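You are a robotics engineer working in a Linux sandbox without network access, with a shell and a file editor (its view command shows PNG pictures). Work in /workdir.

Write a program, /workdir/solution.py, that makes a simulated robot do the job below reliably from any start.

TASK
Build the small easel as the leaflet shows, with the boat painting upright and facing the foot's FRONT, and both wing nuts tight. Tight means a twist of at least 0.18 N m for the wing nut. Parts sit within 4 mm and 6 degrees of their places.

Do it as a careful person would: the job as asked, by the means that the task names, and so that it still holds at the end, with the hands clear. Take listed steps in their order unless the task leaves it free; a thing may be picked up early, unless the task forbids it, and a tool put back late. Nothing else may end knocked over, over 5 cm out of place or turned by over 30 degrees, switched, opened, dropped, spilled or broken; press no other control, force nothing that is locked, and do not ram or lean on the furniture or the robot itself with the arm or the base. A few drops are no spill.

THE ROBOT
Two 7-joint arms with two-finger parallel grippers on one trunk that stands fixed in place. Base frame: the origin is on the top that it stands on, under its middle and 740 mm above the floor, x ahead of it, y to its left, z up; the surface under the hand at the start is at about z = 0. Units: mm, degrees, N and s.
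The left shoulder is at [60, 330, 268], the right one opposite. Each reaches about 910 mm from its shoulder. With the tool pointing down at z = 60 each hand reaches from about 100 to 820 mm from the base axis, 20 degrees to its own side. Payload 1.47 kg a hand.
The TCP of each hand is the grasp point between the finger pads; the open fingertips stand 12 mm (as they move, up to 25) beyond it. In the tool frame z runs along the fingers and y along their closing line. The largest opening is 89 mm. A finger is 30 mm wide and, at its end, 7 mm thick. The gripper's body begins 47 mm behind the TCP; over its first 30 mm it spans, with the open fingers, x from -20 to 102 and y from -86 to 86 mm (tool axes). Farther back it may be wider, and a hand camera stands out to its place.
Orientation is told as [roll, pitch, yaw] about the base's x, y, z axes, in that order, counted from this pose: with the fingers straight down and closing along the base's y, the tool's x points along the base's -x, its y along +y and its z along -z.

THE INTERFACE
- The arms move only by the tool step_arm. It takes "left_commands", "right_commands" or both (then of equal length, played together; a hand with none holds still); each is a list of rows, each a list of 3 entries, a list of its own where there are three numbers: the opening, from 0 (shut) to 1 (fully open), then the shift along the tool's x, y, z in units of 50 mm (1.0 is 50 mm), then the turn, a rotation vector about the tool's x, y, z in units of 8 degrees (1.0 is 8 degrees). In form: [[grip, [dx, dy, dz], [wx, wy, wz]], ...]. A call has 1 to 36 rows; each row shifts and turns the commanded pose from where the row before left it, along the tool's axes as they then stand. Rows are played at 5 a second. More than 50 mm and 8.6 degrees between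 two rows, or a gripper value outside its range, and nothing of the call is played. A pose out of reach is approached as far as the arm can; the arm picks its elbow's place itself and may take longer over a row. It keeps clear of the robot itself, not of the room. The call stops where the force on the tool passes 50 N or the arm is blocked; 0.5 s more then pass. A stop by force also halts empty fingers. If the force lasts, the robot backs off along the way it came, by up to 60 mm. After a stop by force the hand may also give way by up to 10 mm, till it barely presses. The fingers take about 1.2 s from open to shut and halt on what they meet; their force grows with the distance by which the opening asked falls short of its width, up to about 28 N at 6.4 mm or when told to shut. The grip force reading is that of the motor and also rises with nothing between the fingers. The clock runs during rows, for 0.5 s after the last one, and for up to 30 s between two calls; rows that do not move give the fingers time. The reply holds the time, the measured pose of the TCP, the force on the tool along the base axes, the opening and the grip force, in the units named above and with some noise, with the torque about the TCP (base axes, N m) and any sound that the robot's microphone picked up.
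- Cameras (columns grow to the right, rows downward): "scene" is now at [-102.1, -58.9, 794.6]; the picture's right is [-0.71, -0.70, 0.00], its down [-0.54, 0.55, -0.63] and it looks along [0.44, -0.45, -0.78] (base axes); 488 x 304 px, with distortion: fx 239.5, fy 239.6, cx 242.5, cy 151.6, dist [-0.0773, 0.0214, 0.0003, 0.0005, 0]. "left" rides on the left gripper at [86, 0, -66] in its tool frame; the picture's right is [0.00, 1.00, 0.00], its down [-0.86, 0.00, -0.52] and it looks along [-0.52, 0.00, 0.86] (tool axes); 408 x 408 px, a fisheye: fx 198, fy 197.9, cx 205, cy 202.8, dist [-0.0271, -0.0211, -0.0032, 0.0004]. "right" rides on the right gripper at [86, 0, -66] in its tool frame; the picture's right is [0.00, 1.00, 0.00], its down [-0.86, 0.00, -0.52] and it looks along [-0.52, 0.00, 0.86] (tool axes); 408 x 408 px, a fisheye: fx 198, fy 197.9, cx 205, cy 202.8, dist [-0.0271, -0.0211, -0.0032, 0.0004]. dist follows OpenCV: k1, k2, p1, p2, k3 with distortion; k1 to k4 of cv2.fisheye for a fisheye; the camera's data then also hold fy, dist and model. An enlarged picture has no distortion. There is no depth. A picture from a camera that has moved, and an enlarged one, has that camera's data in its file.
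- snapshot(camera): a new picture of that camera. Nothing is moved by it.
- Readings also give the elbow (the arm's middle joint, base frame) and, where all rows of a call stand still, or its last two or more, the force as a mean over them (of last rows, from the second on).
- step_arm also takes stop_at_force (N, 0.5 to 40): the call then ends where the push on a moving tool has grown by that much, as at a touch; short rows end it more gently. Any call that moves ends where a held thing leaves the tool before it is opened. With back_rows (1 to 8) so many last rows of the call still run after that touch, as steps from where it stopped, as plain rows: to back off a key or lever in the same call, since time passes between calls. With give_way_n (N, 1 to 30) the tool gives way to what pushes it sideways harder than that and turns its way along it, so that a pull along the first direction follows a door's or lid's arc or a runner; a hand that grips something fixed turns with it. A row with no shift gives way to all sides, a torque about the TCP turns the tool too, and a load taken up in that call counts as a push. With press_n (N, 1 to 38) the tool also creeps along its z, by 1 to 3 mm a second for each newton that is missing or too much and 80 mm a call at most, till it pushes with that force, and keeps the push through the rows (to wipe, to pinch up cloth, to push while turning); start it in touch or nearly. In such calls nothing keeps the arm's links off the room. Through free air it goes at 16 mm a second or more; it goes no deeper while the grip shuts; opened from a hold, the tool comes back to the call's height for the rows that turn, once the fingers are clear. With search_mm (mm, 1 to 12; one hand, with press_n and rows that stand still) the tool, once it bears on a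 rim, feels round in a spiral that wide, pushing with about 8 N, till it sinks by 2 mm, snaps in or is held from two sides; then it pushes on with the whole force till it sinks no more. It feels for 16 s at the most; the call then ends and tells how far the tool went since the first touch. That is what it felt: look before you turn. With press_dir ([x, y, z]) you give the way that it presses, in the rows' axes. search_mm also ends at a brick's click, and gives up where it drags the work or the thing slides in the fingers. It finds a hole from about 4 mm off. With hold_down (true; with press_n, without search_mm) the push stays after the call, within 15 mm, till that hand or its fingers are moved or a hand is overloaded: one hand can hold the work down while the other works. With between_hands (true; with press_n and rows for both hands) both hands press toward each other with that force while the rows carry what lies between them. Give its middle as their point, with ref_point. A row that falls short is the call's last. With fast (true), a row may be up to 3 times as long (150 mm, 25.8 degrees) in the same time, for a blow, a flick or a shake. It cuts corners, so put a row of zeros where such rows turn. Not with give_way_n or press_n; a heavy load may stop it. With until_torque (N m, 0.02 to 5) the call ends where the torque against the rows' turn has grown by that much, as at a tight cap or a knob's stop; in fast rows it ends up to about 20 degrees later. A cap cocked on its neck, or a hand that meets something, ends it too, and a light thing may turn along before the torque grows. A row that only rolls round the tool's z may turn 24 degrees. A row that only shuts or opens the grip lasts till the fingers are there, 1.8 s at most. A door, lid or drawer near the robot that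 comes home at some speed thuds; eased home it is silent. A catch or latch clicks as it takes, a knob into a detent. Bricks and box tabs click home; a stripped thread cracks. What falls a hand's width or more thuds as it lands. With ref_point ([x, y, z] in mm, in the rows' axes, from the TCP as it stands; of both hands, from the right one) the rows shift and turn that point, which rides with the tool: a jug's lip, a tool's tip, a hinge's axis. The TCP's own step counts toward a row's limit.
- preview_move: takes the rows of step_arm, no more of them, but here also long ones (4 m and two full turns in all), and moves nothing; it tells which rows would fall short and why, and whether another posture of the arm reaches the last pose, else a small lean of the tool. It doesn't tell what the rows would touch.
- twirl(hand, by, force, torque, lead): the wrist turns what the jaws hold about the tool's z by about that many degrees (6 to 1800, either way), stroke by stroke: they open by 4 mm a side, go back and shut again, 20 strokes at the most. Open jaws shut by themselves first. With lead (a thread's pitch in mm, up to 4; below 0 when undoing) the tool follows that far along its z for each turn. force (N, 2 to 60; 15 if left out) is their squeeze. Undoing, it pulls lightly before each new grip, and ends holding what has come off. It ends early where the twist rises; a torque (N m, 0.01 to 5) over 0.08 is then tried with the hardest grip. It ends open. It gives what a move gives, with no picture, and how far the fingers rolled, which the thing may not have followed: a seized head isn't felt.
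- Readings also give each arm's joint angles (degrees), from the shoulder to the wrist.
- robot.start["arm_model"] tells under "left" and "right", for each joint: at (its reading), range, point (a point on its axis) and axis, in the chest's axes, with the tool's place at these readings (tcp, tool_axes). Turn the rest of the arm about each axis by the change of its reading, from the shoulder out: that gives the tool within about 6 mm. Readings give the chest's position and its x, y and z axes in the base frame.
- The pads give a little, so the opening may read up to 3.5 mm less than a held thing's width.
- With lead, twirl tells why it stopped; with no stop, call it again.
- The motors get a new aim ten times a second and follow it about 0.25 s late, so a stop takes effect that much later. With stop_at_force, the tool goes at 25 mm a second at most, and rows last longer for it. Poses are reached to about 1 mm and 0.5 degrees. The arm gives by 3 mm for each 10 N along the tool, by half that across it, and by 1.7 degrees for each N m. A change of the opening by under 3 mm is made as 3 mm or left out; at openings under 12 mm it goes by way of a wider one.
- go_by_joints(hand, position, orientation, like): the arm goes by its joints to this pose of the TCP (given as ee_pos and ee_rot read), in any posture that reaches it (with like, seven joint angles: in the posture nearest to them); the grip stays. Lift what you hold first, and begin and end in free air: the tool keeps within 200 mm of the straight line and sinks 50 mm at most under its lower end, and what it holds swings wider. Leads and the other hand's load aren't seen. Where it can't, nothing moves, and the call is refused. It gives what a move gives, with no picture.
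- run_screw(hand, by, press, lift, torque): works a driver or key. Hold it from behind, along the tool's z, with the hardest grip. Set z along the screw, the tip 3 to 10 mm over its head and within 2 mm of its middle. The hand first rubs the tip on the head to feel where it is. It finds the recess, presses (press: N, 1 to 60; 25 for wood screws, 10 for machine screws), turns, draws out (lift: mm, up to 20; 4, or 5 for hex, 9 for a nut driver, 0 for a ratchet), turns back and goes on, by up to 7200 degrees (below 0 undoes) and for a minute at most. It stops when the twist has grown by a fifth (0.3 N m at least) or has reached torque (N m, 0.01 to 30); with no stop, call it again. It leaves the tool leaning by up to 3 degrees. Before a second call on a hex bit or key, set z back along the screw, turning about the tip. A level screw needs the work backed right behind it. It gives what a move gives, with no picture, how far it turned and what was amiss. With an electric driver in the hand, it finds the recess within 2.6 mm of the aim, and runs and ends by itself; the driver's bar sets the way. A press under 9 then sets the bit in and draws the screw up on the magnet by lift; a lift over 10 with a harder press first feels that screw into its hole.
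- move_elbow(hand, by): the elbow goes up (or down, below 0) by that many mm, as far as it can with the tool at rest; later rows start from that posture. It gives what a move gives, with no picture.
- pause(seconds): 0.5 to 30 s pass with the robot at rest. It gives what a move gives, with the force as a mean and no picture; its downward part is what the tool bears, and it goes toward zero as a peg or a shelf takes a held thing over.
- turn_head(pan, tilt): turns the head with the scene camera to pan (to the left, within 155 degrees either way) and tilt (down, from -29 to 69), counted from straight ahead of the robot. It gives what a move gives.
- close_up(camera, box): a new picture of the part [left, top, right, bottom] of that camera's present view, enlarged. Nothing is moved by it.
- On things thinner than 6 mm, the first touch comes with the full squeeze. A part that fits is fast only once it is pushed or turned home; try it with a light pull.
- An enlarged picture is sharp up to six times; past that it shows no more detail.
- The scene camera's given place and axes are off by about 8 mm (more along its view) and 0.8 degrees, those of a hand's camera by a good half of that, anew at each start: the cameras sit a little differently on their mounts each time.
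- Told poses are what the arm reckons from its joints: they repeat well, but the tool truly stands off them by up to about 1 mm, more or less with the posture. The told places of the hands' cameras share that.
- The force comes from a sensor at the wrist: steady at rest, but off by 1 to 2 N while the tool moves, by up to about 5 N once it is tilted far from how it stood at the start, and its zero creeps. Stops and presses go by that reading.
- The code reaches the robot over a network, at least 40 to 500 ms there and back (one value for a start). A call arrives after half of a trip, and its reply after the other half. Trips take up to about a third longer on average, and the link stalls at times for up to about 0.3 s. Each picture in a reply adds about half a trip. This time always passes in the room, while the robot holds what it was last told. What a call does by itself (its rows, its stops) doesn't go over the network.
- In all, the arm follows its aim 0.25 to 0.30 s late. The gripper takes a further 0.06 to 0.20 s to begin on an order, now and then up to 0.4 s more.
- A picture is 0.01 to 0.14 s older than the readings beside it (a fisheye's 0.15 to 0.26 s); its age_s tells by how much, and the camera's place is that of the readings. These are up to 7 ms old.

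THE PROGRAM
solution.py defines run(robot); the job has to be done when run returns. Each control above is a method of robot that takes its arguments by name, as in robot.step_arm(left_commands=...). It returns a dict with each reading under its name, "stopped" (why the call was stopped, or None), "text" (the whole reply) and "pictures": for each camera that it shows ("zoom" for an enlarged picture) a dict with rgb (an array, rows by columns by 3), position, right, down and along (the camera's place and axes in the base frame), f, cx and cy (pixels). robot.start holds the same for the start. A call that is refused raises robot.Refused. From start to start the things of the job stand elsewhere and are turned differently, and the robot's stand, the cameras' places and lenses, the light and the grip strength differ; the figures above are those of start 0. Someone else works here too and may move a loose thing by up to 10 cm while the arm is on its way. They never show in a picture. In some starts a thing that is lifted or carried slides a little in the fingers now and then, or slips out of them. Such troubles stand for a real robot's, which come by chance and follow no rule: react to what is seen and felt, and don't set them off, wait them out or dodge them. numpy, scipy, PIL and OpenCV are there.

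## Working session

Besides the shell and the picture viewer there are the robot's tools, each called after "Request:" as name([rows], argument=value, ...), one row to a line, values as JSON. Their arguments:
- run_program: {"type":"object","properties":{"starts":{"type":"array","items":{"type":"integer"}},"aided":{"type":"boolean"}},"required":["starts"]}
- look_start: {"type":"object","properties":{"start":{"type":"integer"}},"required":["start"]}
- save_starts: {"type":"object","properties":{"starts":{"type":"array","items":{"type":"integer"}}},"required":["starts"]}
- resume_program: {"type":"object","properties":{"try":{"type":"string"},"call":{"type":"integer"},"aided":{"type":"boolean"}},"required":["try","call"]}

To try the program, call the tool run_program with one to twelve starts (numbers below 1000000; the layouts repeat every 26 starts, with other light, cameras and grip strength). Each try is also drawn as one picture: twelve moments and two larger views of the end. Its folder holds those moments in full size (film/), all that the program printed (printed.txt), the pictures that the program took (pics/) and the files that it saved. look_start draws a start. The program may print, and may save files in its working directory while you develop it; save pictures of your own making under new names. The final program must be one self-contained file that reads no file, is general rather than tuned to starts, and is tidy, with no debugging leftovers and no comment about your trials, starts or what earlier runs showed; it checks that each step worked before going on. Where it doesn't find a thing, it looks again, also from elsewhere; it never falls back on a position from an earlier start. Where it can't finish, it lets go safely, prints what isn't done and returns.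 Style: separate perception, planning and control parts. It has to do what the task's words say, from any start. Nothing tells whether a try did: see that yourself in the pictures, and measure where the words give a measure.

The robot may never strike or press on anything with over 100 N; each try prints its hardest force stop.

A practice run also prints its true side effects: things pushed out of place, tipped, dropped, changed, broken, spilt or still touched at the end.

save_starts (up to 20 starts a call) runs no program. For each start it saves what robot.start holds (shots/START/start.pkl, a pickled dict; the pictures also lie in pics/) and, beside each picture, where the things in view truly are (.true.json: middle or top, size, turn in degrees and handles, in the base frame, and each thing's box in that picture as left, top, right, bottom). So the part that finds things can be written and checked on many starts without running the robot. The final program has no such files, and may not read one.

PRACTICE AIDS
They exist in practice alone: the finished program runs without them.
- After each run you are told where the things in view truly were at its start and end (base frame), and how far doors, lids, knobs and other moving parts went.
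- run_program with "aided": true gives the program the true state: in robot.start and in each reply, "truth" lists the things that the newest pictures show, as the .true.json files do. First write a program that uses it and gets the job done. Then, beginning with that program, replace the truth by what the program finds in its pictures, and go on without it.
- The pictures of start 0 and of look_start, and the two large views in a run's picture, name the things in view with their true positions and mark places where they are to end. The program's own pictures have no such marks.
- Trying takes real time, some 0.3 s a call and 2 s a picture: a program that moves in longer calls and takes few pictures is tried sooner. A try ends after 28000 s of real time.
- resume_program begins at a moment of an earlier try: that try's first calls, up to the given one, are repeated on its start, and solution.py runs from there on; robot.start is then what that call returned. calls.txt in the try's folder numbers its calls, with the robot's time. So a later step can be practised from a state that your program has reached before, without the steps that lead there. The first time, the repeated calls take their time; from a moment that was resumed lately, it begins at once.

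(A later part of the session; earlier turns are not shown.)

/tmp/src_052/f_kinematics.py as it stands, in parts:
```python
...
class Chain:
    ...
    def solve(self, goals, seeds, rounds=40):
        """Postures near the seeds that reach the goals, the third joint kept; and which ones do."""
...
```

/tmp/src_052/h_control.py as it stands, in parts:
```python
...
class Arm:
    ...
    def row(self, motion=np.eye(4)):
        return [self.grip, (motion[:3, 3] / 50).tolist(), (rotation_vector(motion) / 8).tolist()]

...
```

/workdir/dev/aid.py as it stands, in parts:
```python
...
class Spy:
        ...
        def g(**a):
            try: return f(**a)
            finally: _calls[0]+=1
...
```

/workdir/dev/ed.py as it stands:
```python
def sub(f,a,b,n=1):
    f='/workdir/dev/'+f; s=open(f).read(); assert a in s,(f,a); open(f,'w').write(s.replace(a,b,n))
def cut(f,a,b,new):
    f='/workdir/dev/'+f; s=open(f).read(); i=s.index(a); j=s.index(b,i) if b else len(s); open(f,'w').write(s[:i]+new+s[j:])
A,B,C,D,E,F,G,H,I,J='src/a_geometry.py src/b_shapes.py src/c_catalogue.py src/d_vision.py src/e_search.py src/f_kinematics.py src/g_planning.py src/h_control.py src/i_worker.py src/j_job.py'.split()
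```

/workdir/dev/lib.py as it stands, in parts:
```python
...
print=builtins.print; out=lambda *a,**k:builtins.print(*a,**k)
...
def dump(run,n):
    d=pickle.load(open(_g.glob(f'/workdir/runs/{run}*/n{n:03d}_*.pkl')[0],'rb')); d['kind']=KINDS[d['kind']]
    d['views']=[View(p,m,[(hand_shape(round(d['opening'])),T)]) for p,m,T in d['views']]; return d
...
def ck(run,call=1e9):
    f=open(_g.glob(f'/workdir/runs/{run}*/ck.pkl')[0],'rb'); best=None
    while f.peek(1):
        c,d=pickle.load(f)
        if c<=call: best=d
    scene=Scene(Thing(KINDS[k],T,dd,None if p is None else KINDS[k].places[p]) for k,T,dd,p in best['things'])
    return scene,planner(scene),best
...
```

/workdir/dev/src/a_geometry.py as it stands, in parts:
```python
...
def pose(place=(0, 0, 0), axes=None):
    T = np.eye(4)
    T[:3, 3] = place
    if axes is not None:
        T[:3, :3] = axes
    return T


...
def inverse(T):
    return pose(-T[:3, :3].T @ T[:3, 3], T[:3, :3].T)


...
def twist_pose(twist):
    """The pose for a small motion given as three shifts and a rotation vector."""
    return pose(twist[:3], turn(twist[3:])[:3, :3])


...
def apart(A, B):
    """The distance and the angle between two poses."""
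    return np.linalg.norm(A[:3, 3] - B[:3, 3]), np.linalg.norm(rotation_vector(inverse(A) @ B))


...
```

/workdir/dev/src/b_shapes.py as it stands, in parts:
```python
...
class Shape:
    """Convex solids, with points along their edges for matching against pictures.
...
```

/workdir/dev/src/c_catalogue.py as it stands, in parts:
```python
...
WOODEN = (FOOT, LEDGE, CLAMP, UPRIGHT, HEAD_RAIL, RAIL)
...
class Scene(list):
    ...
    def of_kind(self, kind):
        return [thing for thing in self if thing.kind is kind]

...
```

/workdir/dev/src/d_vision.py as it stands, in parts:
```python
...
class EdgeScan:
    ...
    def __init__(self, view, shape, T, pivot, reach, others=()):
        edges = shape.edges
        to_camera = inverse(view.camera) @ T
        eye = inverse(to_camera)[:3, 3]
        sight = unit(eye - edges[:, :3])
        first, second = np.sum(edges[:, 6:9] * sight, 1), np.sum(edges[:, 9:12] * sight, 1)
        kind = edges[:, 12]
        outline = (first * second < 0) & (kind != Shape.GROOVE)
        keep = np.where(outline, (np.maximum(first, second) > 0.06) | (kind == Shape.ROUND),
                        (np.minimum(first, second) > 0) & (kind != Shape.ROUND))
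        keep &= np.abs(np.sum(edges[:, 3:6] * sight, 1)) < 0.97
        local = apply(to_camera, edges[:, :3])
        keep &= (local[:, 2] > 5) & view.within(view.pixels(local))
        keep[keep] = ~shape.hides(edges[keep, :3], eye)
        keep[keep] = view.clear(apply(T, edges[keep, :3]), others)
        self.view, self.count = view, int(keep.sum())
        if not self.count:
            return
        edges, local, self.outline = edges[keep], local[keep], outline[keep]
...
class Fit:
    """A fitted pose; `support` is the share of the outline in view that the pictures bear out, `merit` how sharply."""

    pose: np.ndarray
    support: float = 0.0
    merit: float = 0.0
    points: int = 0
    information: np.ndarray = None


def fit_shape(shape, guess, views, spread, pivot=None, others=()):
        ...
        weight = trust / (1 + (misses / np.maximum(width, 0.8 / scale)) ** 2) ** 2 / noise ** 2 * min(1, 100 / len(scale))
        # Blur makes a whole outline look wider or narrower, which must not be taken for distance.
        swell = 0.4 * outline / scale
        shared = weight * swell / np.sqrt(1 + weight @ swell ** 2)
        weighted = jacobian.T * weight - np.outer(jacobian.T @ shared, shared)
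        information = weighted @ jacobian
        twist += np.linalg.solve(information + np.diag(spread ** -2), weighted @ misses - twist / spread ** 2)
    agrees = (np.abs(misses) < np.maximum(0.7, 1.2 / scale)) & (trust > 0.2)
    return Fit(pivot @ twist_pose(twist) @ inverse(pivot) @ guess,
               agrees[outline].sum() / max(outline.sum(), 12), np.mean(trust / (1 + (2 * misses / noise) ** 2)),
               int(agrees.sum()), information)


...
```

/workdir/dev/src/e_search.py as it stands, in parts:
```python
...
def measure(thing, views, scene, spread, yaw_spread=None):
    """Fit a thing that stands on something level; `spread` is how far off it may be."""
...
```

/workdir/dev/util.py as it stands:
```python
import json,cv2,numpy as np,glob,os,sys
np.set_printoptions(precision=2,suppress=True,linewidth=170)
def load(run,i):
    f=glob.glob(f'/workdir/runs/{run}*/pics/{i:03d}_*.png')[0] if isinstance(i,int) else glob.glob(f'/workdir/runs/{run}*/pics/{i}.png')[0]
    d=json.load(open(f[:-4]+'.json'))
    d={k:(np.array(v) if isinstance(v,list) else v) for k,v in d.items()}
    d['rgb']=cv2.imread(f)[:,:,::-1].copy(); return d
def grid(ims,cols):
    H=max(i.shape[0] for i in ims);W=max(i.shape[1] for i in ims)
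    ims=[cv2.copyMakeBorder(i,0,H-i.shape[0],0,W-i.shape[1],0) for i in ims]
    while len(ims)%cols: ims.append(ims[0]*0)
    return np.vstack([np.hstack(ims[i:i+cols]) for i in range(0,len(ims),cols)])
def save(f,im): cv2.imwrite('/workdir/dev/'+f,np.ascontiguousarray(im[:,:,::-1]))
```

View /workdir/dev/m.png

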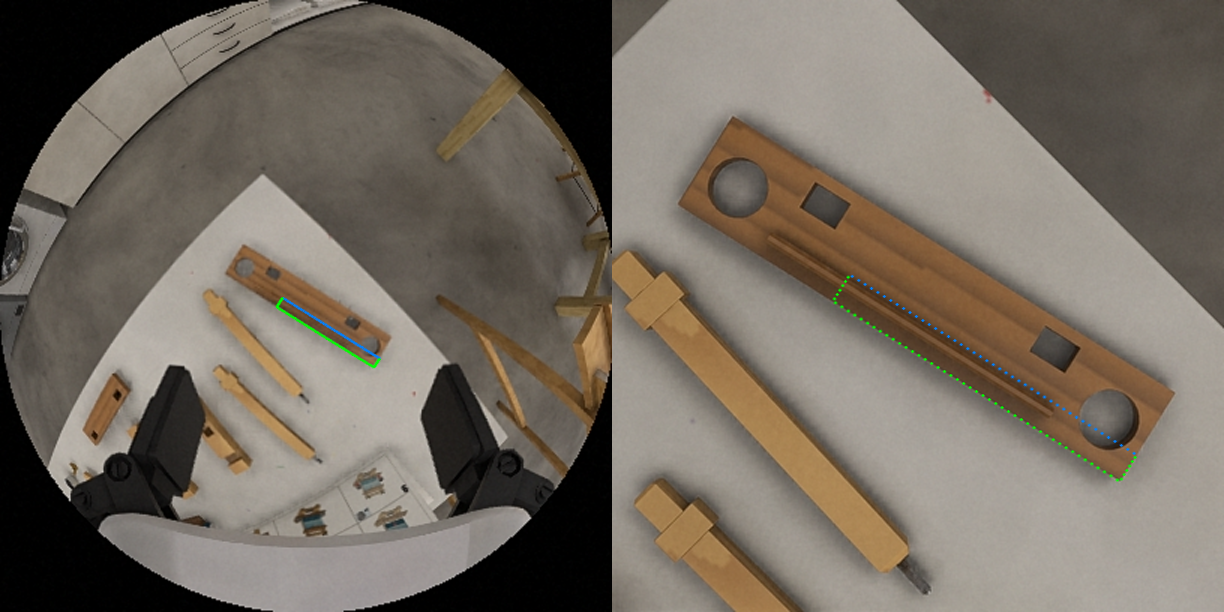

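```bash
cd /workdir/dev; python - <<'E'
from ed import *
sub(D,'''        outline = (first * second < 0) & (kind != Shape.GROOVE)
        keep = np.where(outline, (np.maximum(first, second) > 0.06) | (kind == Shape.ROUND),
                        (np.minimum(first, second) > 0) & (kind != Shape.ROUND))
''','''        grazing = np.select([kind == Shape.ROUND, kind == Shape.RIDGE], [0, 0.06], 0)
        best, worst = np.maximum(first, second), np.minimum(first, second)
        outline = (best > grazing) & (worst < grazing) & np.isin(kind, (Shape.RIDGE, Shape.ROUND))
        keep = outline | ((worst > grazing) & (kind != Shape.ROUND))
''')
sub(D,'''    information: np.ndarray = None
''','''    information: np.ndarray = None
    weakest: float = 0.0
''')
sub(D,'''    return Fit(pivot @ twist_pose(twist) @ inverse(pivot) @ guess,
               agrees[outline].sum() / max(outline.sum(), 12), np.mean(trust / (1 + (2 * misses / noise) ** 2)),
               int(agrees.sum()), information)
''','''    seen, due = (jacobian[rows, :3].T @ jacobian[rows, :3] + 2 * np.eye(3) for rows in (outline & agrees, outline))
    return Fit(pivot @ twist_pose(twist) @ inverse(pivot) @ guess,
               agrees[outline].sum() / max(outline.sum(), 12), np.mean(trust / (1 + (2 * misses / noise) ** 2)),
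               int(agrees.sum()), information, np.linalg.eigvals(np.linalg.solve(due, seen)).real.min())
''')
E
cat > tw.py <<'E'
from lib import *
import re,collections,glob as _g
from multiprocessing import Pool
def job(run):
    out=[]; n=0; after=False
    for l in open(f'/workdir/runs/{run}/log.txt'):
        if re.match(r'\[\d+\] (plan|move)',l): n=0; after=False
        if re.match(r'\[\d+\] down',l): after=True
        m=re.match(r'\[(\d+)\] sight#(\d+) ([a-z ]+) sup ([\d.]+)',l)
        if not m: continue
        tag='conf' if after else 's%d'%min(n,2); n+=1
        d=dump(run,int(m.group(2))); scene,_,_=ck(run,int(m.group(1))); k=d['kind']
        th=min(scene.of_kind(k),key=lambda t:apart(t.pose,d['guess'])[0]); th.pose=d['guess']
        f=measure(th,d['views'],scene,2+1.5*th.doubt); row=[k.name,tag,run+'#'+m.group(2),float(m.group(4)),f.support,f.weakest,apart(f.pose,d['fit'])[0]]
        if k in WOODEN and tag in('s0','s1'):
            ax=np.eye(3)[np.ptp(k.shape.corners,axis=0).argmax()]; w=[]
            for s in(-45,-22,22,45):
                th.pose=d['guess']@pose(ax*s); g=measure(th,d['views'],scene,3.5); w.append((g.support,g.weakest))
            row.append(w)
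        out.append(row)
    return out
cv2.setNumThreads(1)
runs=[os.path.basename(d) for a in sys.argv[1:] for d in sorted(_g.glob(f'/workdir/runs/{a}*'))]
with Pool(2) as p: rows=sum(p.map(job,runs),[])
pickle.dump(rows,open('/tmp/tw.pkl','wb'))
S=collections.defaultdict(list)
for r in rows: S[r[0],r[1]].append(r)
for k in sorted(S):
    v=S[k]; W=np.array([w for r in v if len(r)>7 for w in r[7]])
    print(k,len(v),'sup',np.sort([r[4] for r in v])[:4],'weak',np.sort([r[5] for r in v])[:5],'dpose %.2f'%max(r[6] for r in v),'| wrong: weak',np.sort(W[W[:,0]>.5][:,1])[::-1][:5] if len(W) else '',(W[:,0]>.65).sum() if len(W) else '',len(W))
E
OMP_NUM_THREADS=1 timeout 570 python tw.py 058 056_start0
```

```text
('back rail', 'conf') 9 sup [0.93 0.95 0.96 0.96] weak [0.86 0.93 0.93 0.95 0.95] dpose 1.12 | wrong: weak   0
('back rail', 's0') 11 sup [0.91 0.95 0.96 0.96] weak [0.24 0.87 0.87 0.93 0.95] dpose 0.87 | wrong: weak [0.28 0.26 0.24 0.23 0.22] 41 44
('back rail', 's1') 11 sup [0.9  0.91 0.95 0.96] weak [0.25 0.67 0.93 0.95 0.98] dpose 3.01 | wrong: weak [0.53 0.5  0.45 0.43 0.43] 43 44
('back rail', 's2') 1 sup [0.99] weak [0.99] dpose 0.69 | wrong: weak   0
('canvas clamp', 'conf') 8 sup [0.9  0.93 0.94 0.96] weak [0.83 0.87 0.9  0.91 0.95] dpose 0.00 | wrong: weak   0
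('canvas clamp', 's0') 15 sup [0.16 0.55 0.96 0.98] weak [0.04 0.3  0.8  0.86 0.92] dpose 0.02 | wrong: weak [1.   1.   0.49 0.45 0.43] 16 60
('canvas clamp', 's1') 14 sup [0.56 0.59 0.96 0.98] weak [0.34 0.36 0.7  0.92 0.99] dpose 0.03 | wrong: weak [1.   1.   1.   0.57 0.55] 41 56
('canvas clamp', 's2') 4 sup [0.56 0.99 1.   1.  ] weak [0.31 0.96 1.   1.  ] dpose 0.01 | wrong: weak   0
('dipper cup', 'conf') 14 sup [0.74 0.76 0.82 0.82] weak [0.64 0.71 0.76 0.78 0.78] dpose 0.01 | wrong: weak   0
('dipper cup', 's0') 18 sup [0.78 0.78 0.81 0.81] weak [0.71 0.71 0.72 0.72 0.72] dpose 0.02 | wrong: weak   0
('dipper cup', 's1') 18 sup [0.91 0.92 0.92 0.93] weak [0.86 0.89 0.89 0.89 0.9 ] dpose 0.01 | wrong: weak   0
('head rail', 'conf') 8 sup [0.95 0.95 0.96 0.97] weak [0.81 0.86 0.87 0.9  0.9 ] dpose 0.04 | wrong: weak   0
('head rail', 's0') 10 sup [0.96 0.99 1.   1.  ] weak [0.73 0.97 0.97 0.99 0.99] dpose 0.03 | wrong: weak [0.4  0.4  0.38 0.38 0.37] 23 40
('head rail', 's1') 10 sup [1. 1. 1. 1.] weak [1. 1. 1. 1. 1.] dpose 0.06 | wrong: weak [0.48 0.47 0.46 0.45 0.44] 35 40
('ledge', 'conf') 8 sup [0.7  0.74 0.79 0.8 ] weak [0.64 0.68 0.71 0.74 0.77] dpose 0.38 | wrong: weak   0
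('ledge', 's0') 14 sup [0.72 0.82 0.83 0.86] weak [0.27 0.38 0.76 0.79 0.82] dpose 0.08 | wrong: weak [0.37 0.3  0.28 0.28 0.27] 3 56
('ledge', 's1') 14 sup [0.77 0.77 0.8  0.84] weak [0.22 0.71 0.75 0.75 0.78] dpose 0.08 | wrong: weak [0.42 0.38 0.38 0.37 0.37] 13 56
('ledge', 's2') 5 sup [0.66 0.91 0.92 0.92] weak [0.31 0.84 0.9  0.91 0.92] dpose 1.40 | wrong: weak   0
('painting', 'conf') 8 sup [0.89 0.91 0.95 0.95] weak [0.32 0.86 0.95 0.95 0.95] dpose 0.17 | wrong: weak   0
('painting', 's0') 8 sup [0.82 0.85 0.86 0.87] weak [0.37 0.43 0.49 0.56 0.69] dpose 0.00 | wrong: weak   0
('painting', 's1') 8 sup [0.87 0.94 0.94 0.94] weak [0.4  0.79 0.88 0.92 0.92] dpose 0.00 | wrong: weak   0
('upright', 'conf') 18 sup [0.8  0.81 0.82 0.83] weak [0.32 0.52 0.52 0.56 0.6 ] dpose 0.31 | wrong: weak   0
('upright', 's0') 21 sup [0.94 0.95 0.96 0.96] weak [0.66 0.68 0.72 0.74 0.8 ] dpose 0.84 | wrong: weak [0.47 0.47 0.47 0.47 0.45] 20 84
('upright', 's1') 21 sup [0.93 0.95 0.95 0.95] weak [0.58 0.79 0.79 0.79 0.8 ] dpose 0.00 | wrong: weak [0.73 0.69 0.66 0.63 0.55] 12 84
('upright', 's2') 1 sup [0.95] weak [0.62] dpose 0.05 | wrong: weak   0
('wing nut', 'conf') 16 sup [0.33 0.35 0.43 0.54] weak [0.27 0.3  0.4  0.45 0.56] dpose 0.14 | wrong: weak   0
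('wing nut', 's0') 19 sup [0.92 0.92 0.93 0.93] weak [0.87 0.89 0.89 0.89 0.89] dpose 0.06 | wrong: weak   0
('wing nut', 's1') 19 sup [0.97 0.99 0.99 1.  ] weak [0.89 0.96 0.99 1.   1.  ] dpose 0.05 | wrong: weak   0
('wing nut', 's2') 1 sup [0.88] weak [0.84] dpose 0.01 | wrong: weak   0
```

```bash
cd /workdir/dev; ls; wc -l src/*; ls ../runs | tail -20
```

```text
aid.py
base.py
build.py
d2.py
d3.py
d4.py
dims.py
ed.py
kin0.py
lay.png
layouts.py
lib.py
lib0.py
m.png
m2.png
models0.py
mont.py
o.png
o2.py
ortho.py
pre.py
rec.out
rep.py
src
t.py
t2.py
tb.py
td.py
tf.py
tgap.py
tk.py
tl.py
tl2.py
tplan.new
tplan.out
tplan.py
tr.py
ts.py
tw.py
util.py
x1.py
x2.py
x3.py
x4.py
x5.py
x6.py
x7.py
x8.py
x9.py
    95 src/a_geometry.py
   187 src/b_shapes.py
   332 src/c_catalogue.py
   242 src/d_vision.py
   268 src/e_search.py
   107 src/f_kinematics.py
   526 src/g_planning.py
   141 src/h_control.py
   272 src/i_worker.py
   167 src/i_worker2.py
   293 src/j_job.py
  2630 total
052_start145
052_start146
052_start147
052_start148
052_start156
053_start0
054_start0
055_start0
055_start1
056_start0
056_start1
057_start0
058_start149
058_start150
058_start151
058_start152
058_start153
058_start154
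058_start155
058_start157
```

```bash
cd /workdir/dev; cat src/a_geometry.py src/b_shapes.py src/c_catalogue.py
```

```text
import contextlib
import functools
import itertools
import warnings
from dataclasses import dataclass, field, replace

import cv2
import numpy as np
from scipy.optimize import least_squares, linprog
from scipy.sparse.csgraph import dijkstra
from scipy.spatial import ConvexHull
from scipy.spatial.transform import Rotation

warnings.filterwarnings('ignore', 'Gimbal lock')    # any of the angles that give the same orientation will do

# ======================================================================================
# Geometry. Poses are 4 x 4 matrices; lengths are in mm and angles in degrees.
# ======================================================================================

X, Y, Z = np.eye(3)
TOOL_DOWN = np.diag([-1.0, 1.0, -1.0])


def unit(v):
    v = np.asarray(v, float)
    return v / (np.linalg.norm(v, axis=-1, keepdims=True) + 1e-12)


def pose(place=(0, 0, 0), axes=None):
    T = np.eye(4)
    T[:3, 3] = place
    if axes is not None:
        T[:3, :3] = axes
    return T


def shift(x=0.0, y=0.0, z=0.0):
    return pose((x, y, z))


def turn(axis, degrees=1.0):
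    return pose(axes=Rotation.from_rotvec(np.asarray(axis, float) * degrees, degrees=True).as_matrix())


def inverse(T):
    return pose(-T[:3, :3].T @ T[:3, 3], T[:3, :3].T)


def apply(T, points):
    return np.asarray(points, float) @ T[:3, :3].T + T[:3, 3]


def rotation_vector(T):
    return Rotation.from_matrix(T[:3, :3]).as_rotvec(degrees=True)


def twist_pose(twist):
    """The pose for a small motion given as three shifts and a rotation vector."""
    return pose(twist[:3], turn(twist[3:])[:3, :3])


def pose_twist(T):
    return np.r_[T[:3, 3], rotation_vector(T)]


def apart(A, B):
    """The distance and the angle between two poses."""
    return np.linalg.norm(A[:3, 3] - B[:3, 3]), np.linalg.norm(rotation_vector(inverse(A) @ B))


def between(A, B, share):
    place = A[:3, 3] + share * (B[:3, 3] - A[:3, 3])
    return pose(place, (A @ turn(rotation_vector(inverse(A) @ B), share))[:3, :3])


def bearing(v):
    return np.degrees(np.arctan2(v[1], v[0]))


def box(x0, x1, y0, y1, z0, z1):
    return np.array([sorted((x0, x1)), sorted((y0, y1)), sorted((z0, z1))], float)


def box_corners(b):
    return np.array(list(itertools.product(*b)))


def both_sides(*boxes):
    """The boxes and their mirror images about x = 0."""
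    return list(boxes) + [box(*-b[0], *b[1], *b[2]) for b in boxes]


def ring(radius, z, x=0.0, y=0.0, count=16):
    a = np.arange(count) * 2 * np.pi / count
    return np.c_[x + radius * np.cos(a), y + radius * np.sin(a), np.full(count, z)]


# ======================================================================================
# Shapes: what the things look like and how much room they take
# ======================================================================================

@dataclass
class Boxes:
    """Rounded boxes, each with a frame, half sizes and a radius by which it is swollen."""

    frames: np.ndarray
    halves: np.ndarray
    radii: np.ndarray

    @classmethod
    def of(cls, boxes, frame=np.eye(4), radius=0.0):
        boxes = np.reshape(boxes, (-1, 3, 2))
        frames = np.reshape([frame @ pose(middle) for middle in boxes.mean(2)], (-1, 4, 4))
        return cls(frames, (boxes[..., 1] - boxes[..., 0]) / 2, np.full(len(boxes), float(radius)))

    def __add__(self, other):
        return Boxes(*(np.concatenate(pair) for pair in zip(vars(self).values(), vars(other).values())))

    def __getitem__(self, rows):
        return Boxes(*(values[rows] for values in vars(self).values()))

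    def at(self, poses, swell=0.0):
        """A copy of the boxes at each of the poses."""
        poses = np.reshape(poses, (-1, 1, 4, 4))
        return Boxes((poses @ self.frames).reshape(-1, 4, 4), np.tile(self.halves, (len(poses), 1)),
                     np.tile(self.radii + swell, len(poses)))

    def gaps(self, other, horizon=40.0):
        """For each box the least distance to any of the others, by the test of separating axes."""
        offsets = np.einsum('mnk,nkj->mnj', self.frames[:, None, :3, 3] - other.frames[:, :3, 3], other.frames[:, :3, :3])
        rough = np.linalg.norm(np.maximum(np.abs(offsets) - other.halves, 0), axis=2) - other.radii
        mine, theirs = np.nonzero(rough < horizon + (np.linalg.norm(self.halves, axis=1) + self.radii)[:, None])
        a, b, t = other.halves[theirs], self.halves[mine], offsets[mine, theirs]
        R = other.frames[theirs, :3, :3].transpose(0, 2, 1) @ self.frames[mine, :3, :3]
        size = np.abs(R)
        by_first = np.abs(t) - a - np.einsum('kij,kj->ki', size, b)
        by_second = np.abs(np.einsum('ki,kij->kj', t, R)) - b - np.einsum('ki,kij->kj', a, size)
        u, v = [1, 2, 0], [2, 0, 1]
        by_edges = (np.abs(t[:, v, None] * R[:, u] - t[:, u, None] * R[:, v])
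                    - a[:, u, None] * size[:, v] - a[:, v, None] * size[:, u]
                    - b[:, None, u] * size[:, :, v] - b[:, None, v] * size[:, :, u])
        by_edges = np.where(size < 0.999, by_edges / np.sqrt(np.maximum(1 - R * R, 1e-6)), -np.inf)
        found = np.c_[by_first, by_second, by_edges.reshape(-1, 9)].max(1) - self.radii[mine] - other.radii[theirs]
        least = np.full(len(self.radii), horizon)
        np.minimum.at(least, mine, found)
        return least


def capsules(starts, ends, radius):
    along = unit(ends - starts)
    across = unit(np.cross(along, [0.3, 0.5, 0.81]))
    frames = np.tile(np.eye(4), (len(starts), 1, 1))
    frames[:, :3] = np.stack([across, np.cross(along, across), along, (starts + ends) / 2], -1)
    return Boxes(frames, np.outer(np.linalg.norm(ends - starts, axis=1) / 2, Z), np.full(len(starts), float(radius)))


class Shape:
    """Convex solids, with points along their edges for matching against pictures.

    A row of `edges` holds a point, its tangent, the normals of the two faces that meet
    there, its kind, and whether it is of a warm colour, as `warm` stood when it was added.
    """

    RIDGE, GROOVE, ROUND, PRINT = range(4)

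    def __init__(self, spacing=2.5, warm=True):
        self.spacing, self.warm = spacing, warm
        self.edges = np.zeros((0, 14))
        self.solids = []
        self.planes = []
        self.boxes = Boxes.of([])

    @classmethod
    def of(cls, boxes):
        shape = cls()
        for frame, half in zip(boxes.frames, boxes.halves + boxes.radii[:, None]):
            shape.add_solid(box_corners(np.c_[-half, half]), frame)
        return shape

    def add_solid(self, corners, frame=np.eye(4)):
        self.boxes += Boxes.of(np.c_[np.min(corners, 0), np.max(corners, 0)], frame)
        corners = apply(frame, corners)
        self.solids.append(corners)
        self.planes.append(np.unique(ConvexHull(corners).equations.round(5), axis=0))
        return self

    def add_line(self, a, b, first, second, kind=RIDGE):
        a, b = np.asarray(a, float), np.asarray(b, float)
        length = np.linalg.norm(b - a)
        count = int(np.clip(length / self.spacing, min(length / 1.5, 6), 45))
        if length > 2.5:
            inset = min(1.5, length / 4) / length
            points = a + np.linspace(inset, 1 - inset, count)[:, None] * (b - a)
            rest = np.r_[unit(b - a), unit(first), unit(second), kind, self.warm and kind != self.PRINT]
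            self.edges = np.vstack([self.edges, np.c_[points, np.tile(rest, (count, 1))]])
        return self

    def add_blocks(self, blocks, holes=()):
        """The union of the boxes in `blocks`, less the boxes in `holes`."""
        cuts = [np.unique([b[k] for b in list(blocks) + list(holes)]) for k in range(3)]
        middles = np.stack(np.meshgrid(*[(c[1:] + c[:-1]) / 2 for c in cuts], indexing='ij'), -1)

        def within(boxes):
            return sum(((middles > b[:, 0]) & (middles < b[:, 1])).all(-1) for b in boxes) > 0

        filled = np.pad(within(blocks) & ~np.bool_(within(holes)), 1)
        for k in range(3):
            i, j = (k + 1) % 3, (k + 2) % 3
            cells = filled.transpose(i, j, k)
            for a, b in itertools.product(range(len(cuts[i])), range(len(cuts[j]))):
                around = [tuple(cells[a:a + 2, b:b + 2, c + 1].ravel()) for c in range(len(cuts[k]) - 1)]
                for quarters, run in itertools.groupby(enumerate(around), key=lambda item: item[1]):
                    if sum(quarters) % 2:
                        run = [c for c, _ in run]
                        ridge = sum(quarters) == 1
                        odd = quarters.index(ridge)
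                        sign = 1 if ridge else -1
                        ends = np.zeros((2, 3))
                        ends[:, i], ends[:, j], ends[:, k] = cuts[i][a], cuts[j][b], cuts[k][[run[0], run[-1] + 1]]
                        self.add_line(*ends, np.eye(3)[i] * sign * (1 - odd // 2 * 2),
                                      np.eye(3)[j] * sign * (1 - odd % 2 * 2), self.RIDGE if ridge else self.GROOVE)
        for b in blocks:
            self.add_solid(box_corners(b))
        return self

    def add_circle(self, radius, z, facing, outward=1, x=0.0, y=0.0):
        """The rim where a level face (facing up: 1, down: -1) meets a round wall."""
        count = int(np.clip(radius * 5, 16, 48))
        radial = ring(1, 0, count=count)
        rows = np.c_[ring(radius, z, x, y, count), np.cross(Z, radial), np.tile(Z * facing, (count, 1)),
                     radial * outward, np.tile([self.RIDGE, self.warm], (count, 1))]
        self.edges = np.vstack([self.edges, rows])
        return self

    def add_cylinder(self, radius, z0, z1, rims=(-1, 1)):
        sides = ring(1, 0, count=24)
        half = turn(Z, 7.5)
        for side in sides:
            self.add_line(side * radius + Z * z0, side * radius + Z * z1,
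                          apply(half, side), apply(inverse(half), side), self.ROUND)
        for facing in rims:
            self.add_circle(radius, z1 if facing > 0 else z0, facing)
        return self.add_solid(np.vstack([ring(radius, z, count=12) for z in (z0, z1)]))

    def add_hull(self, corners):
        hull = ConvexHull(corners)
        normals = hull.equations[:, :3]
        for face, neighbours in enumerate(hull.neighbors):
            for k, other in enumerate(neighbours):
                if other > face and normals[face] @ normals[other] < 0.99:
                    self.add_line(*hull.points[np.delete(hull.simplices[face], k)], normals[face], normals[other])
        return self.add_solid(corners)

    def add_print(self, corners, normal):
        for a, b in zip(corners, np.roll(corners, -1, 0)):
            self.add_line(a, b, normal, normal, self.PRINT)
        return self

    def drop_edges(self, unwanted):
        self.edges = self.edges[~unwanted(*self.edges[:, :3].T)]
        return self

    @property
    def corners(self):
        return np.vstack(self.solids)

    @property
    def middle(self):
        return (self.corners.min(0) + self.corners.max(0)) / 2

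    def hides(self, points, eye):
        """Which of the points lie behind a solid as seen from the eye (all in the shape's frame)."""
        hidden = np.zeros(len(points), bool)
        rays = eye - points
        for planes in self.planes:
            height = points @ planes[:, :3].T + planes[:, 3] + 0.15
            rate = rays @ planes[:, :3].T
            crossing = -height / np.where(np.abs(rate) < 1e-9, 1e-9, rate)
            enter = np.where(rate < -1e-9, crossing, 0).max(1)
            leave = np.where(rate > -1e-9, crossing, 1).min(1)
            hidden |= enter < leave
        return hidden


# ======================================================================================
# The catalogue. A part's frame is that of the built easel: x right, y back, z up.
# ======================================================================================

CAMERA = pose((86, 0, -66), np.c_[Y, unit([-0.8565, 0, -0.5162]), unit([-0.5162, 0, 0.8565])])
WIDEST = 88.8


def fingertip_depth(opening):
    """How far the fingertips stand beyond the TCP; they swing on links 55 mm long."""
    return np.sqrt(55 ** 2 - (opening / 2 - 8.9) ** 2) - 30


@functools.lru_cache(maxsize=None)
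def hand_shape(opening):
    tip, pad = fingertip_depth(opening), opening / 2
    hand = Shape()
    for side in (1, -1):
        hand.add_solid(box_corners(box(-16, 16, side * pad, side * (pad + 7), tip - 48, tip)))
        hand.add_solid(box_corners(box(-16, 16, side * pad, side * (pad + 13), tip - 48, tip - 12)))
        hand.add_solid(box_corners(box(-16, 16, side * (pad + 4), side * (pad + 19), tip - 54, tip - 36)))
        hand.add_solid(box_corners(box(-8, 8, side * (pad + 10), side * (56 + 0.35 * opening), -85, tip - 45)))
    return hand.add_solid(box_corners(box(-26, 26, -54, 54, -80, -44)))


@functools.lru_cache(maxsize=None)
def hand_boxes(opening):
    """The room that the fingers, the gripper's body, its camera and the wrist take."""
    body = [box(-35, 35, -54, 54, -180, -80), box(-62, -35, -18, 18, -120, -78),
            box(70, 106, -14, 14, -100, -58), box(30, 80, -4.5, 4.5, -126, -80)]
    return hand_shape(opening).boxes + Boxes.of(body) + Boxes.of([box(-10, 10, -10, 10, -270, -200)], radius=34)


@dataclass
class Grasp:
    """The tool's pose in the part's frame, the part's width between the pads, and how poor a hold it is."""

    tool: np.ndarray
    width: float
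    cost: float
    closes: bool = True


def pinches(points, across, width, leans, depths, cost=0.0, asides=(0,)):
    """Grasps that close along `across` on each point, the better ones first in each list.

    The tool points down, but for its lean about the closing line, which raises the camera.
    The fingertips end a depth beyond the point, and their middle lies aside of it.
    """
    grasps = []
    for (a, point), (b, lean), (c, depth), (d, aside), side in itertools.product(
            *map(enumerate, (points, leans, depths, asides)), (1, -1)):
        closing = side * unit(across)
        down = -Z if abs(closing[2]) < 0.5 else Y
        tool = pose(point, np.c_[np.cross(closing, down), closing, down]) @ turn(Y, lean)
        grasps.append(Grasp(tool @ shift(x=aside, z=depth - fingertip_depth(width)), width, cost + a + b + c + d))
    return grasps


def by_a_corner(x, y, z, width, lean, corner, cost):
    """Grasps that close along x and lean toward y or -y, with the fingertips' lower (1) or upper (-1) corner at the point."""
    return [grasp for side, sense in itertools.product((1, -1), (1, -1))
            for grasp in pinches([(x, side * y, z)], X, width, [sense * lean], [0], cost, [16 * sense * corner])
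            if grasp.tool[1, 2] * side > 0]


def along_x(offsets, y, z):
    return [(x, y, z) for x in offsets]


@dataclass(eq=False)
class Kind:
    """A kind of thing."""

    name: str
    shape: Shape
    rests: list = field(default_factory=lambda: [np.eye(4)])    # turns in which it can lie, the usual one first
    twins: list = field(default_factory=lambda: [np.eye(4)])    # turns that leave it the same
    places: list = field(default_factory=list)                  # its poses in the foot's frame
    grasps: list = field(default_factory=list)                  # for building it in
    carries: list = field(default_factory=list)                 # further grasps, for moving it on the table
    pulls: list = field(default_factory=list)                   # grasps and hooks for pulling it over the table
    rolled: list = field(default_factory=list)                  # grasps across a long part that lies the wrong way up
    ends: list = field(default_factory=list)                    # grasps on its ends, for the hand that rolls it over
    travel: float = 0.0                                         # how far above its place it is free of the easel
    stand_off: float = 0.0                                      # how far in front of that it waits
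    play: tuple = (0.6, 0.6)                                    # how widely to feel for its place, along tool x and y

    @property
    def least_support(self):
        """How much of its outline must show; more of a thing of wood than of a pale or shiny one."""
        return 0.7 if self in WOODEN else 0.55

    def waiting(self, target):
        """The pose in which it waits before it is lowered to the target."""
        return shift(z=self.travel + 22) @ target @ shift(y=-self.stand_off)

    def resting(self, x, y, yaw, rest=0):
        """The pose in which it lies on the table with its middle over (x, y)."""
        turned = turn(Z, yaw) @ self.rests[rest] @ pose(-self.shape.middle)
        return shift(x, y, -self.lowest(turned)) @ turned

    def likeness(self, rest):
        """In how many turns about the vertical it is the same, in this rest."""
        up = self.rests[rest][2, :3]
        return sum(np.allclose(up @ twin[:3, :3], up) for twin in self.twins)

    def lowest(self, T):
        return apply(T, self.shape.corners)[:, 2].min()

    def level(self, T):
        """The pose in which it lies flat, if this one is all but that; else this one."""
        up = max(((rest @ twin)[2, :3] for rest in self.rests for twin in self.twins), key=lambda axis: axis @ T[2, :3])
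        middle, axis = pose(apply(T, self.shape.middle)), np.cross(T[:3, :3] @ up, Z)
        flat = middle @ turn(unit(axis), np.degrees(np.arcsin(min(np.linalg.norm(axis), 1)))) @ inverse(middle) @ T
        return flat if np.abs(apply(flat - T, self.shape.corners)).max() < 3 else T


HALF_TURN = [np.eye(4), turn(Z, 180)]
ON_FACE, ON_BACK, UPSIDE_DOWN = turn(X, 90), turn(X, -90), turn(X, 180)
SPAN, UPRIGHT_Y = 70, -5
IN_HOLDER = 8               # how high the painting stands in its holder
PITCH, THREAD = 1.0, 5.0    # how far a wing nut sinks in a turn, and in all
LEANS = (0, 15, -15, 30, -30)


def rollable(kind):
    """Give a long part, which lies along x in all its rests, the grasps for rolling it over."""
    for rest in range(1, len(kind.rests)):
        lying = kind.resting(0, 0, 0, rest)
        width = np.ptp(apply(lying, kind.shape.corners)[:, 1])
        across = pinches(along_x((0, 25, -25), 0, 0), Y, width, LEANS, (-2.5, -7, -11))
        kind.rolled += [replace(grasp, tool=twin @ inverse(lying) @ grasp.tool) for grasp in across for twin in kind.twins]
    size = np.ptp(kind.shape.corners, axis=0)
    for inward in np.outer((1, -1), np.eye(3)[size.argmax()]):
        tips = pose(kind.shape.middle - inward * (size.max() / 2 - 40), np.c_[np.cross(Y, inward), Y, inward])
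        kind.ends.append(Grasp(tips @ shift(z=-fingertip_depth(size[1])), size[1], 0))
    return kind


def make_foot():
    shape = Shape().add_blocks(
        both_sides(box(54, 86, -85, 85, 0, 28), box(54, 86, -45, -21, 28, 44)) + [box(-54, 54, -70.5, -45, 7, 28)],
        both_sides(box(61.8, 78.2, -12.2, 2.2, 6, 28), box(54, 86, 46.5, 63.5, 15.5, 28)))
    shape.add_print(np.array([[-30, -67, 28], [30, -67, 28], [30, -49, 28], [-30, -49, 28]]), Z)
    by_an_end = [grasp for x, lean in itertools.product((-SPAN, SPAN), (5, 20, 35))
                 for grasp in by_a_corner(x, -73.5, 4 + 32 * np.sin(np.radians(lean)), 32, lean, -1, lean / 20)]
    return Kind('foot', shape, pulls=by_an_end)


def make_rail():
    shape = Shape().add_blocks([box(-86, 86, -8, 8, 12, 26), box(-53.5, 53.5, -8, 8, 0, 12)])
    return Kind('back rail', shape, [np.eye(4), ON_FACE, UPSIDE_DOWN], HALF_TURN, [shift(0, 55, 3.5)],
                pinches(along_x((0, 20, -20), 0, 14), Y, 16, LEANS, (10, 5, 0)),
                pinches(along_x((45, -45, 70, -70), 0, 18), Y, 16, LEANS, (8,), 4), travel=28, play=(0.3, 0.45))


def make_upright():
    shape = Shape().add_blocks([box(-14, 14, -7, 7, 22, 38)])
    shape.add_hull(np.vstack([box_corners(box(-8, 8, -7, 7, 1.5, 22)), box_corners(box(-6.6, 6.6, -5.6, 5.6, 0, 1))]))
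    shape.add_hull(np.vstack([box_corners(box(-10, 10, -7, 7, 38, 210.5)), box_corners(box(-7, 7, -4, 4, 211, 214))]))
    shape.drop_edges(lambda x, y, z: np.isin(z, (22, 38)) & (np.abs(x) < 10) & (np.abs(y) < 7))
    shape.warm = False
    shape.add_cylinder(3, 214, 237, rims=(1,)).add_circle(2.05, 238, 1)

    def by_the_shaft(leans):
        points = [(0, 0, z) for z in (100, 120, 80, 140, 160)]
        depths = (5 - 16 * np.abs(np.cos(np.radians(leans)))) / np.abs(np.sin(np.radians(leans)))
        return sum((pinches(points, X, 20, [lean], [depth], cost) for cost, (lean, depth) in enumerate(zip(leans, depths))), [])

    rests = [turn(Y, 90) @ turn(Z, -90), turn(Y, 90)]
    return Kind('upright', shape, rests, HALF_TURN, [shift(x, UPRIGHT_Y, 6) for x in (-SPAN, SPAN)],
                by_the_shaft((-55, -45, -65, -75, -90)), by_the_shaft((-90, 90, 110, -110, 70)), travel=22)


def make_ledge():
    shape = Shape().add_blocks([box(-135, 135, -27, 27, 0, 12)], both_sides(box(59.3, 80.7, 5.3, 20.7, 0, 12)))
    shape.add_hull(np.vstack([box_corners(box(-85, 85, -19.5, -13.5, 12, 18)), box_corners(box(-85, 85, -17, -16, 19, 21))]))
    for x in (-113, 113):
        shape.add_circle(15.5, 12, 1, -1, x, -3)

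    def across(offsets, leans):
        return [grasp for x, lean in itertools.product(offsets, leans)
                for grasp in pinches(along_x((x, -x), 0, 6), Y, 54, [lean], [4 - abs(lean) / 3.6], x / 40 + abs(lean) / 15)]

    hooks = [replace(grasp, closes=False) for x, lean in itertools.product((0, 25, -25, 50, -50), (30, 42, 54))
             for grasp in by_a_corner(x, 32 + 9 * np.tan(np.radians(lean)), 3, 66, lean, 1, lean / 20 + abs(x) / 25)]
    astride = pinches([(0, 0, 6)], Y, 54, (0,), (4.5,), asides=(17,))
    return Kind('ledge', shape, [shift(), UPSIDE_DOWN, ON_FACE, ON_BACK], places=[shift(0, -18, 44)],
                grasps=astride + pinches([(0, -16.5, 12.6)], Y, 6, (0,), (0,), 3),
                carries=across((0, 25), LEANS), pulls=hooks + across((60, 110), LEANS), travel=200)


def make_painting():
    shape = Shape(warm=False).add_blocks([box(-80, 80, -8, 8, 0, 120)])
    grasps = pinches(along_x((0, 15, -15, 30, -30), 0, 110), Y, 16, (0, -10, 10, -20, 20, -30, 30), (12, 6))
    return Kind('painting', shape, [np.eye(4), ON_BACK, ON_FACE], places=[shift(0, -21.5, 56)], grasps=grasps,
                travel=12, stand_off=28, play=(0.2, 0.9))


def make_clamp():
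    shape = Shape().add_blocks([box(-95, 95, -23, 23, 8, 22), box(-40, 40, -21, -17, 0, 8), box(-40, 40, 2, 6, 0, 8)],
                               both_sides(box(59.3, 80.7, 1.3, 16.7, 8, 22)))
    return Kind('canvas clamp', shape, [shift(), UPSIDE_DOWN, ON_FACE, ON_BACK], places=[shift(0, -14, 168)],
                grasps=pinches(along_x((0, 15, -15), 0, 15), Y, 46, LEANS, (10, 5)),
                carries=pinches(along_x((45, -45, 75, -75), 0, 15), Y, 46, LEANS, (7,), 4), travel=76)


def make_head_rail():
    shape = Shape().add_blocks([box(-92, 92, -12, 12, 0, 12)])
    for x in (-SPAN, SPAN):
        shape.add_circle(4, 12, 1, -1, x).add_circle(4, 0, -1, -1, x)
    return Kind('head rail', shape, [np.eye(4), ON_FACE], HALF_TURN, [shift(0, UPRIGHT_Y, 221)],
                pinches(along_x((0, 20, -20), 0, 6), Y, 24, LEANS, (4.5, 0, -4)),
                pinches(along_x((45, -45, 75, -75), 0, 6), Y, 24, LEANS, (4.5, 0), 4), travel=24)


def make_nut():
    shape = Shape(1.2).add_cylinder(8.5, 0, 10).add_circle(3.1, 10, 1, -1).add_circle(3.1, 0, -1, -1)
    wing = [(6.5, 10.2), (8, 3), (12, 3.1), (18.9, 13.3), (18.3, 21), (12.2, 21)]
    for side in (1, -1):
        shape.add_hull([(side * x, y, z) for x, z in wing for y in (-2, 2)])
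    rests = [np.eye(4), ON_FACE, ON_FACE @ turn(Z, 20.5), ON_FACE @ turn(Z, -20.5), turn(X, 120.6)]
    nut = Kind('wing nut', shape, rests, HALF_TURN, [shift(x, UPRIGHT_Y, 238.5) for x in (-SPAN, SPAN)],
               pinches([(0, 0, 11.7)], Y, 4, (0,), (0,)), travel=6)
    for lying in (nut.resting(0, 0, 0, rest) for rest in range(1, len(rests))):
        by_the_tips = pinches([(0, apply(lying, 17 * Z)[1], 1.5)], X, 37.3, (0,), (0,))
        nut.carries += [replace(grasp, tool=inverse(lying) @ grasp.tool) for grasp in by_the_tips]
    return nut


def make_cup():
    shape = Shape(warm=False).add_cylinder(18.5, 14, 32).add_circle(16, 32, 1, -1)
    shape.add_cylinder(15, 1.3, 14, rims=()).add_cylinder(13.8, 0, 1.3, rims=(-1,))
    rounds = [turn(Z, angle) for angle in range(0, 360, 20)]

    def all_round(z, leans, depths):
        return sum((pinches([(0, 0, z)], apply(T, Y), 37, leans, depths) for T in rounds[:9]), [])

    return Kind('dipper cup', shape, [shift(), ON_FACE, UPSIDE_DOWN], rounds, [shift(x, -21, 42) for x in (-113, 113)],
                all_round(24, (-30, -40, -20, 30, 40, 55), (2, -2)),
                all_round(24, (0,), (10,)) + all_round(17.5, (135, -135), (2,)), travel=14)


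def holder_shape(loaded):
    shape = Shape().add_blocks([box(-60, 60, -30, 30, 0, 7), box(-60, 60, 9.5, 20, 7, 29), box(-60, 60, -20, -9.5, 7, 29)])
    shape.warm = False
    return shape.add_blocks([box(-80, 80, -8, 8, IN_HOLDER, IN_HOLDER + 120)]) if loaded else shape


BOARD = shift(0, -96.5, 2) @ turn(X, -30)
LEAFLET_LINES = {286: [(-197, -11)], 250: [], 213: [(-195, -115), (-93, -12), (33, 67), (128, 176)], 178: [],
                 125: [(-169, -133), (-69, -31), (33, 67), (133, 167)], 93: [], 36: [(-171, -132), (-52, 0), (70, 180)]}


def make_leaflet():
    shape = Shape(warm=False).add_solid(box_corners(box(-210, 210, 0, 110, 0, 160)), BOARD)
    shape.add_solid(box_corners(box(-210, 210, 0, 45, 160, 305)), BOARD)
    return Kind('leaflet', shape.add_solid(box_corners(box(-210, 210, 0, 97, 0, 100))))


RAIL, UPRIGHT, LEDGE, CLAMP, HEAD_RAIL = map(rollable, (make_rail(), make_upright(), make_ledge(), make_clamp(), make_head_rail()))
FOOT, PAINTING, NUT, CUP, LEAFLET = make_foot(), make_painting(), make_nut(), make_cup(), make_leaflet()
HOLDER, LOADED_HOLDER = Kind('holder', holder_shape(False), twins=HALF_TURN), holder_shape(True)
LEAFLET_STEPS = [RAIL, UPRIGHT, UPRIGHT, LEDGE, PAINTING, CLAMP, HEAD_RAIL, NUT, NUT, CUP, CUP]
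INVENTORY = [LEAFLET, FOOT, HOLDER] + LEAFLET_STEPS
WOODEN = (FOOT, LEDGE, CLAMP, UPRIGHT, HEAD_RAIL, RAIL)


ROUGH = 10.0


@dataclass(eq=False)
class Thing:
    """A thing as last seen; `doubt` is how many mm its pose may be off, `place` where it was built in."""

    kind: Kind
    pose: np.ndarray
    doubt: float = 1.0
    place: np.ndarray = None

    @property
    def middle(self):
        return apply(self.pose, self.kind.shape.middle)

    @property
    def corners(self):
        return apply(self.pose, self.kind.shape.corners)


class Scene(list):
    """The things on the table."""

    def of_kind(self, kind):
        return [thing for thing in self if thing.kind is kind]

    def loose(self, kind):
        return [thing for thing in self.of_kind(kind) if thing.place is None]

    def built(self, kind):
        return [thing for thing in self.of_kind(kind) if thing.place is not None]

    @property
    def foot(self):
        return self.of_kind(FOOT)[0]

    def free_places(self, kind):
        return [place for place in kind.places if not any(thing.place is place for thing in self)]

    def steps_left(self):
        return [kind for kind in dict.fromkeys(LEAFLET_STEPS) for _ in self.free_places(kind)]

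    def missing(self):
        return [kind for kind in dict.fromkeys(INVENTORY) if len(self.of_kind(kind)) < INVENTORY.count(kind)]

    def with_riders(self, thing):
        """The thing and whatever moves along with it."""
        return [other for other in self if other is thing or (thing.kind is FOOT and other.place is not None)]

    def move(self, thing, T):
        motion = T @ inverse(thing.pose)
        for other in self.with_riders(thing):
            other.pose = motion @ other.pose

    def copy(self):
        return Scene(replace(thing) for thing in self)

    def around(self, *things):
        """The (shape, pose) pairs of all but these things."""
        return [(other.kind.shape, other.pose) for other in self if other not in things]
```

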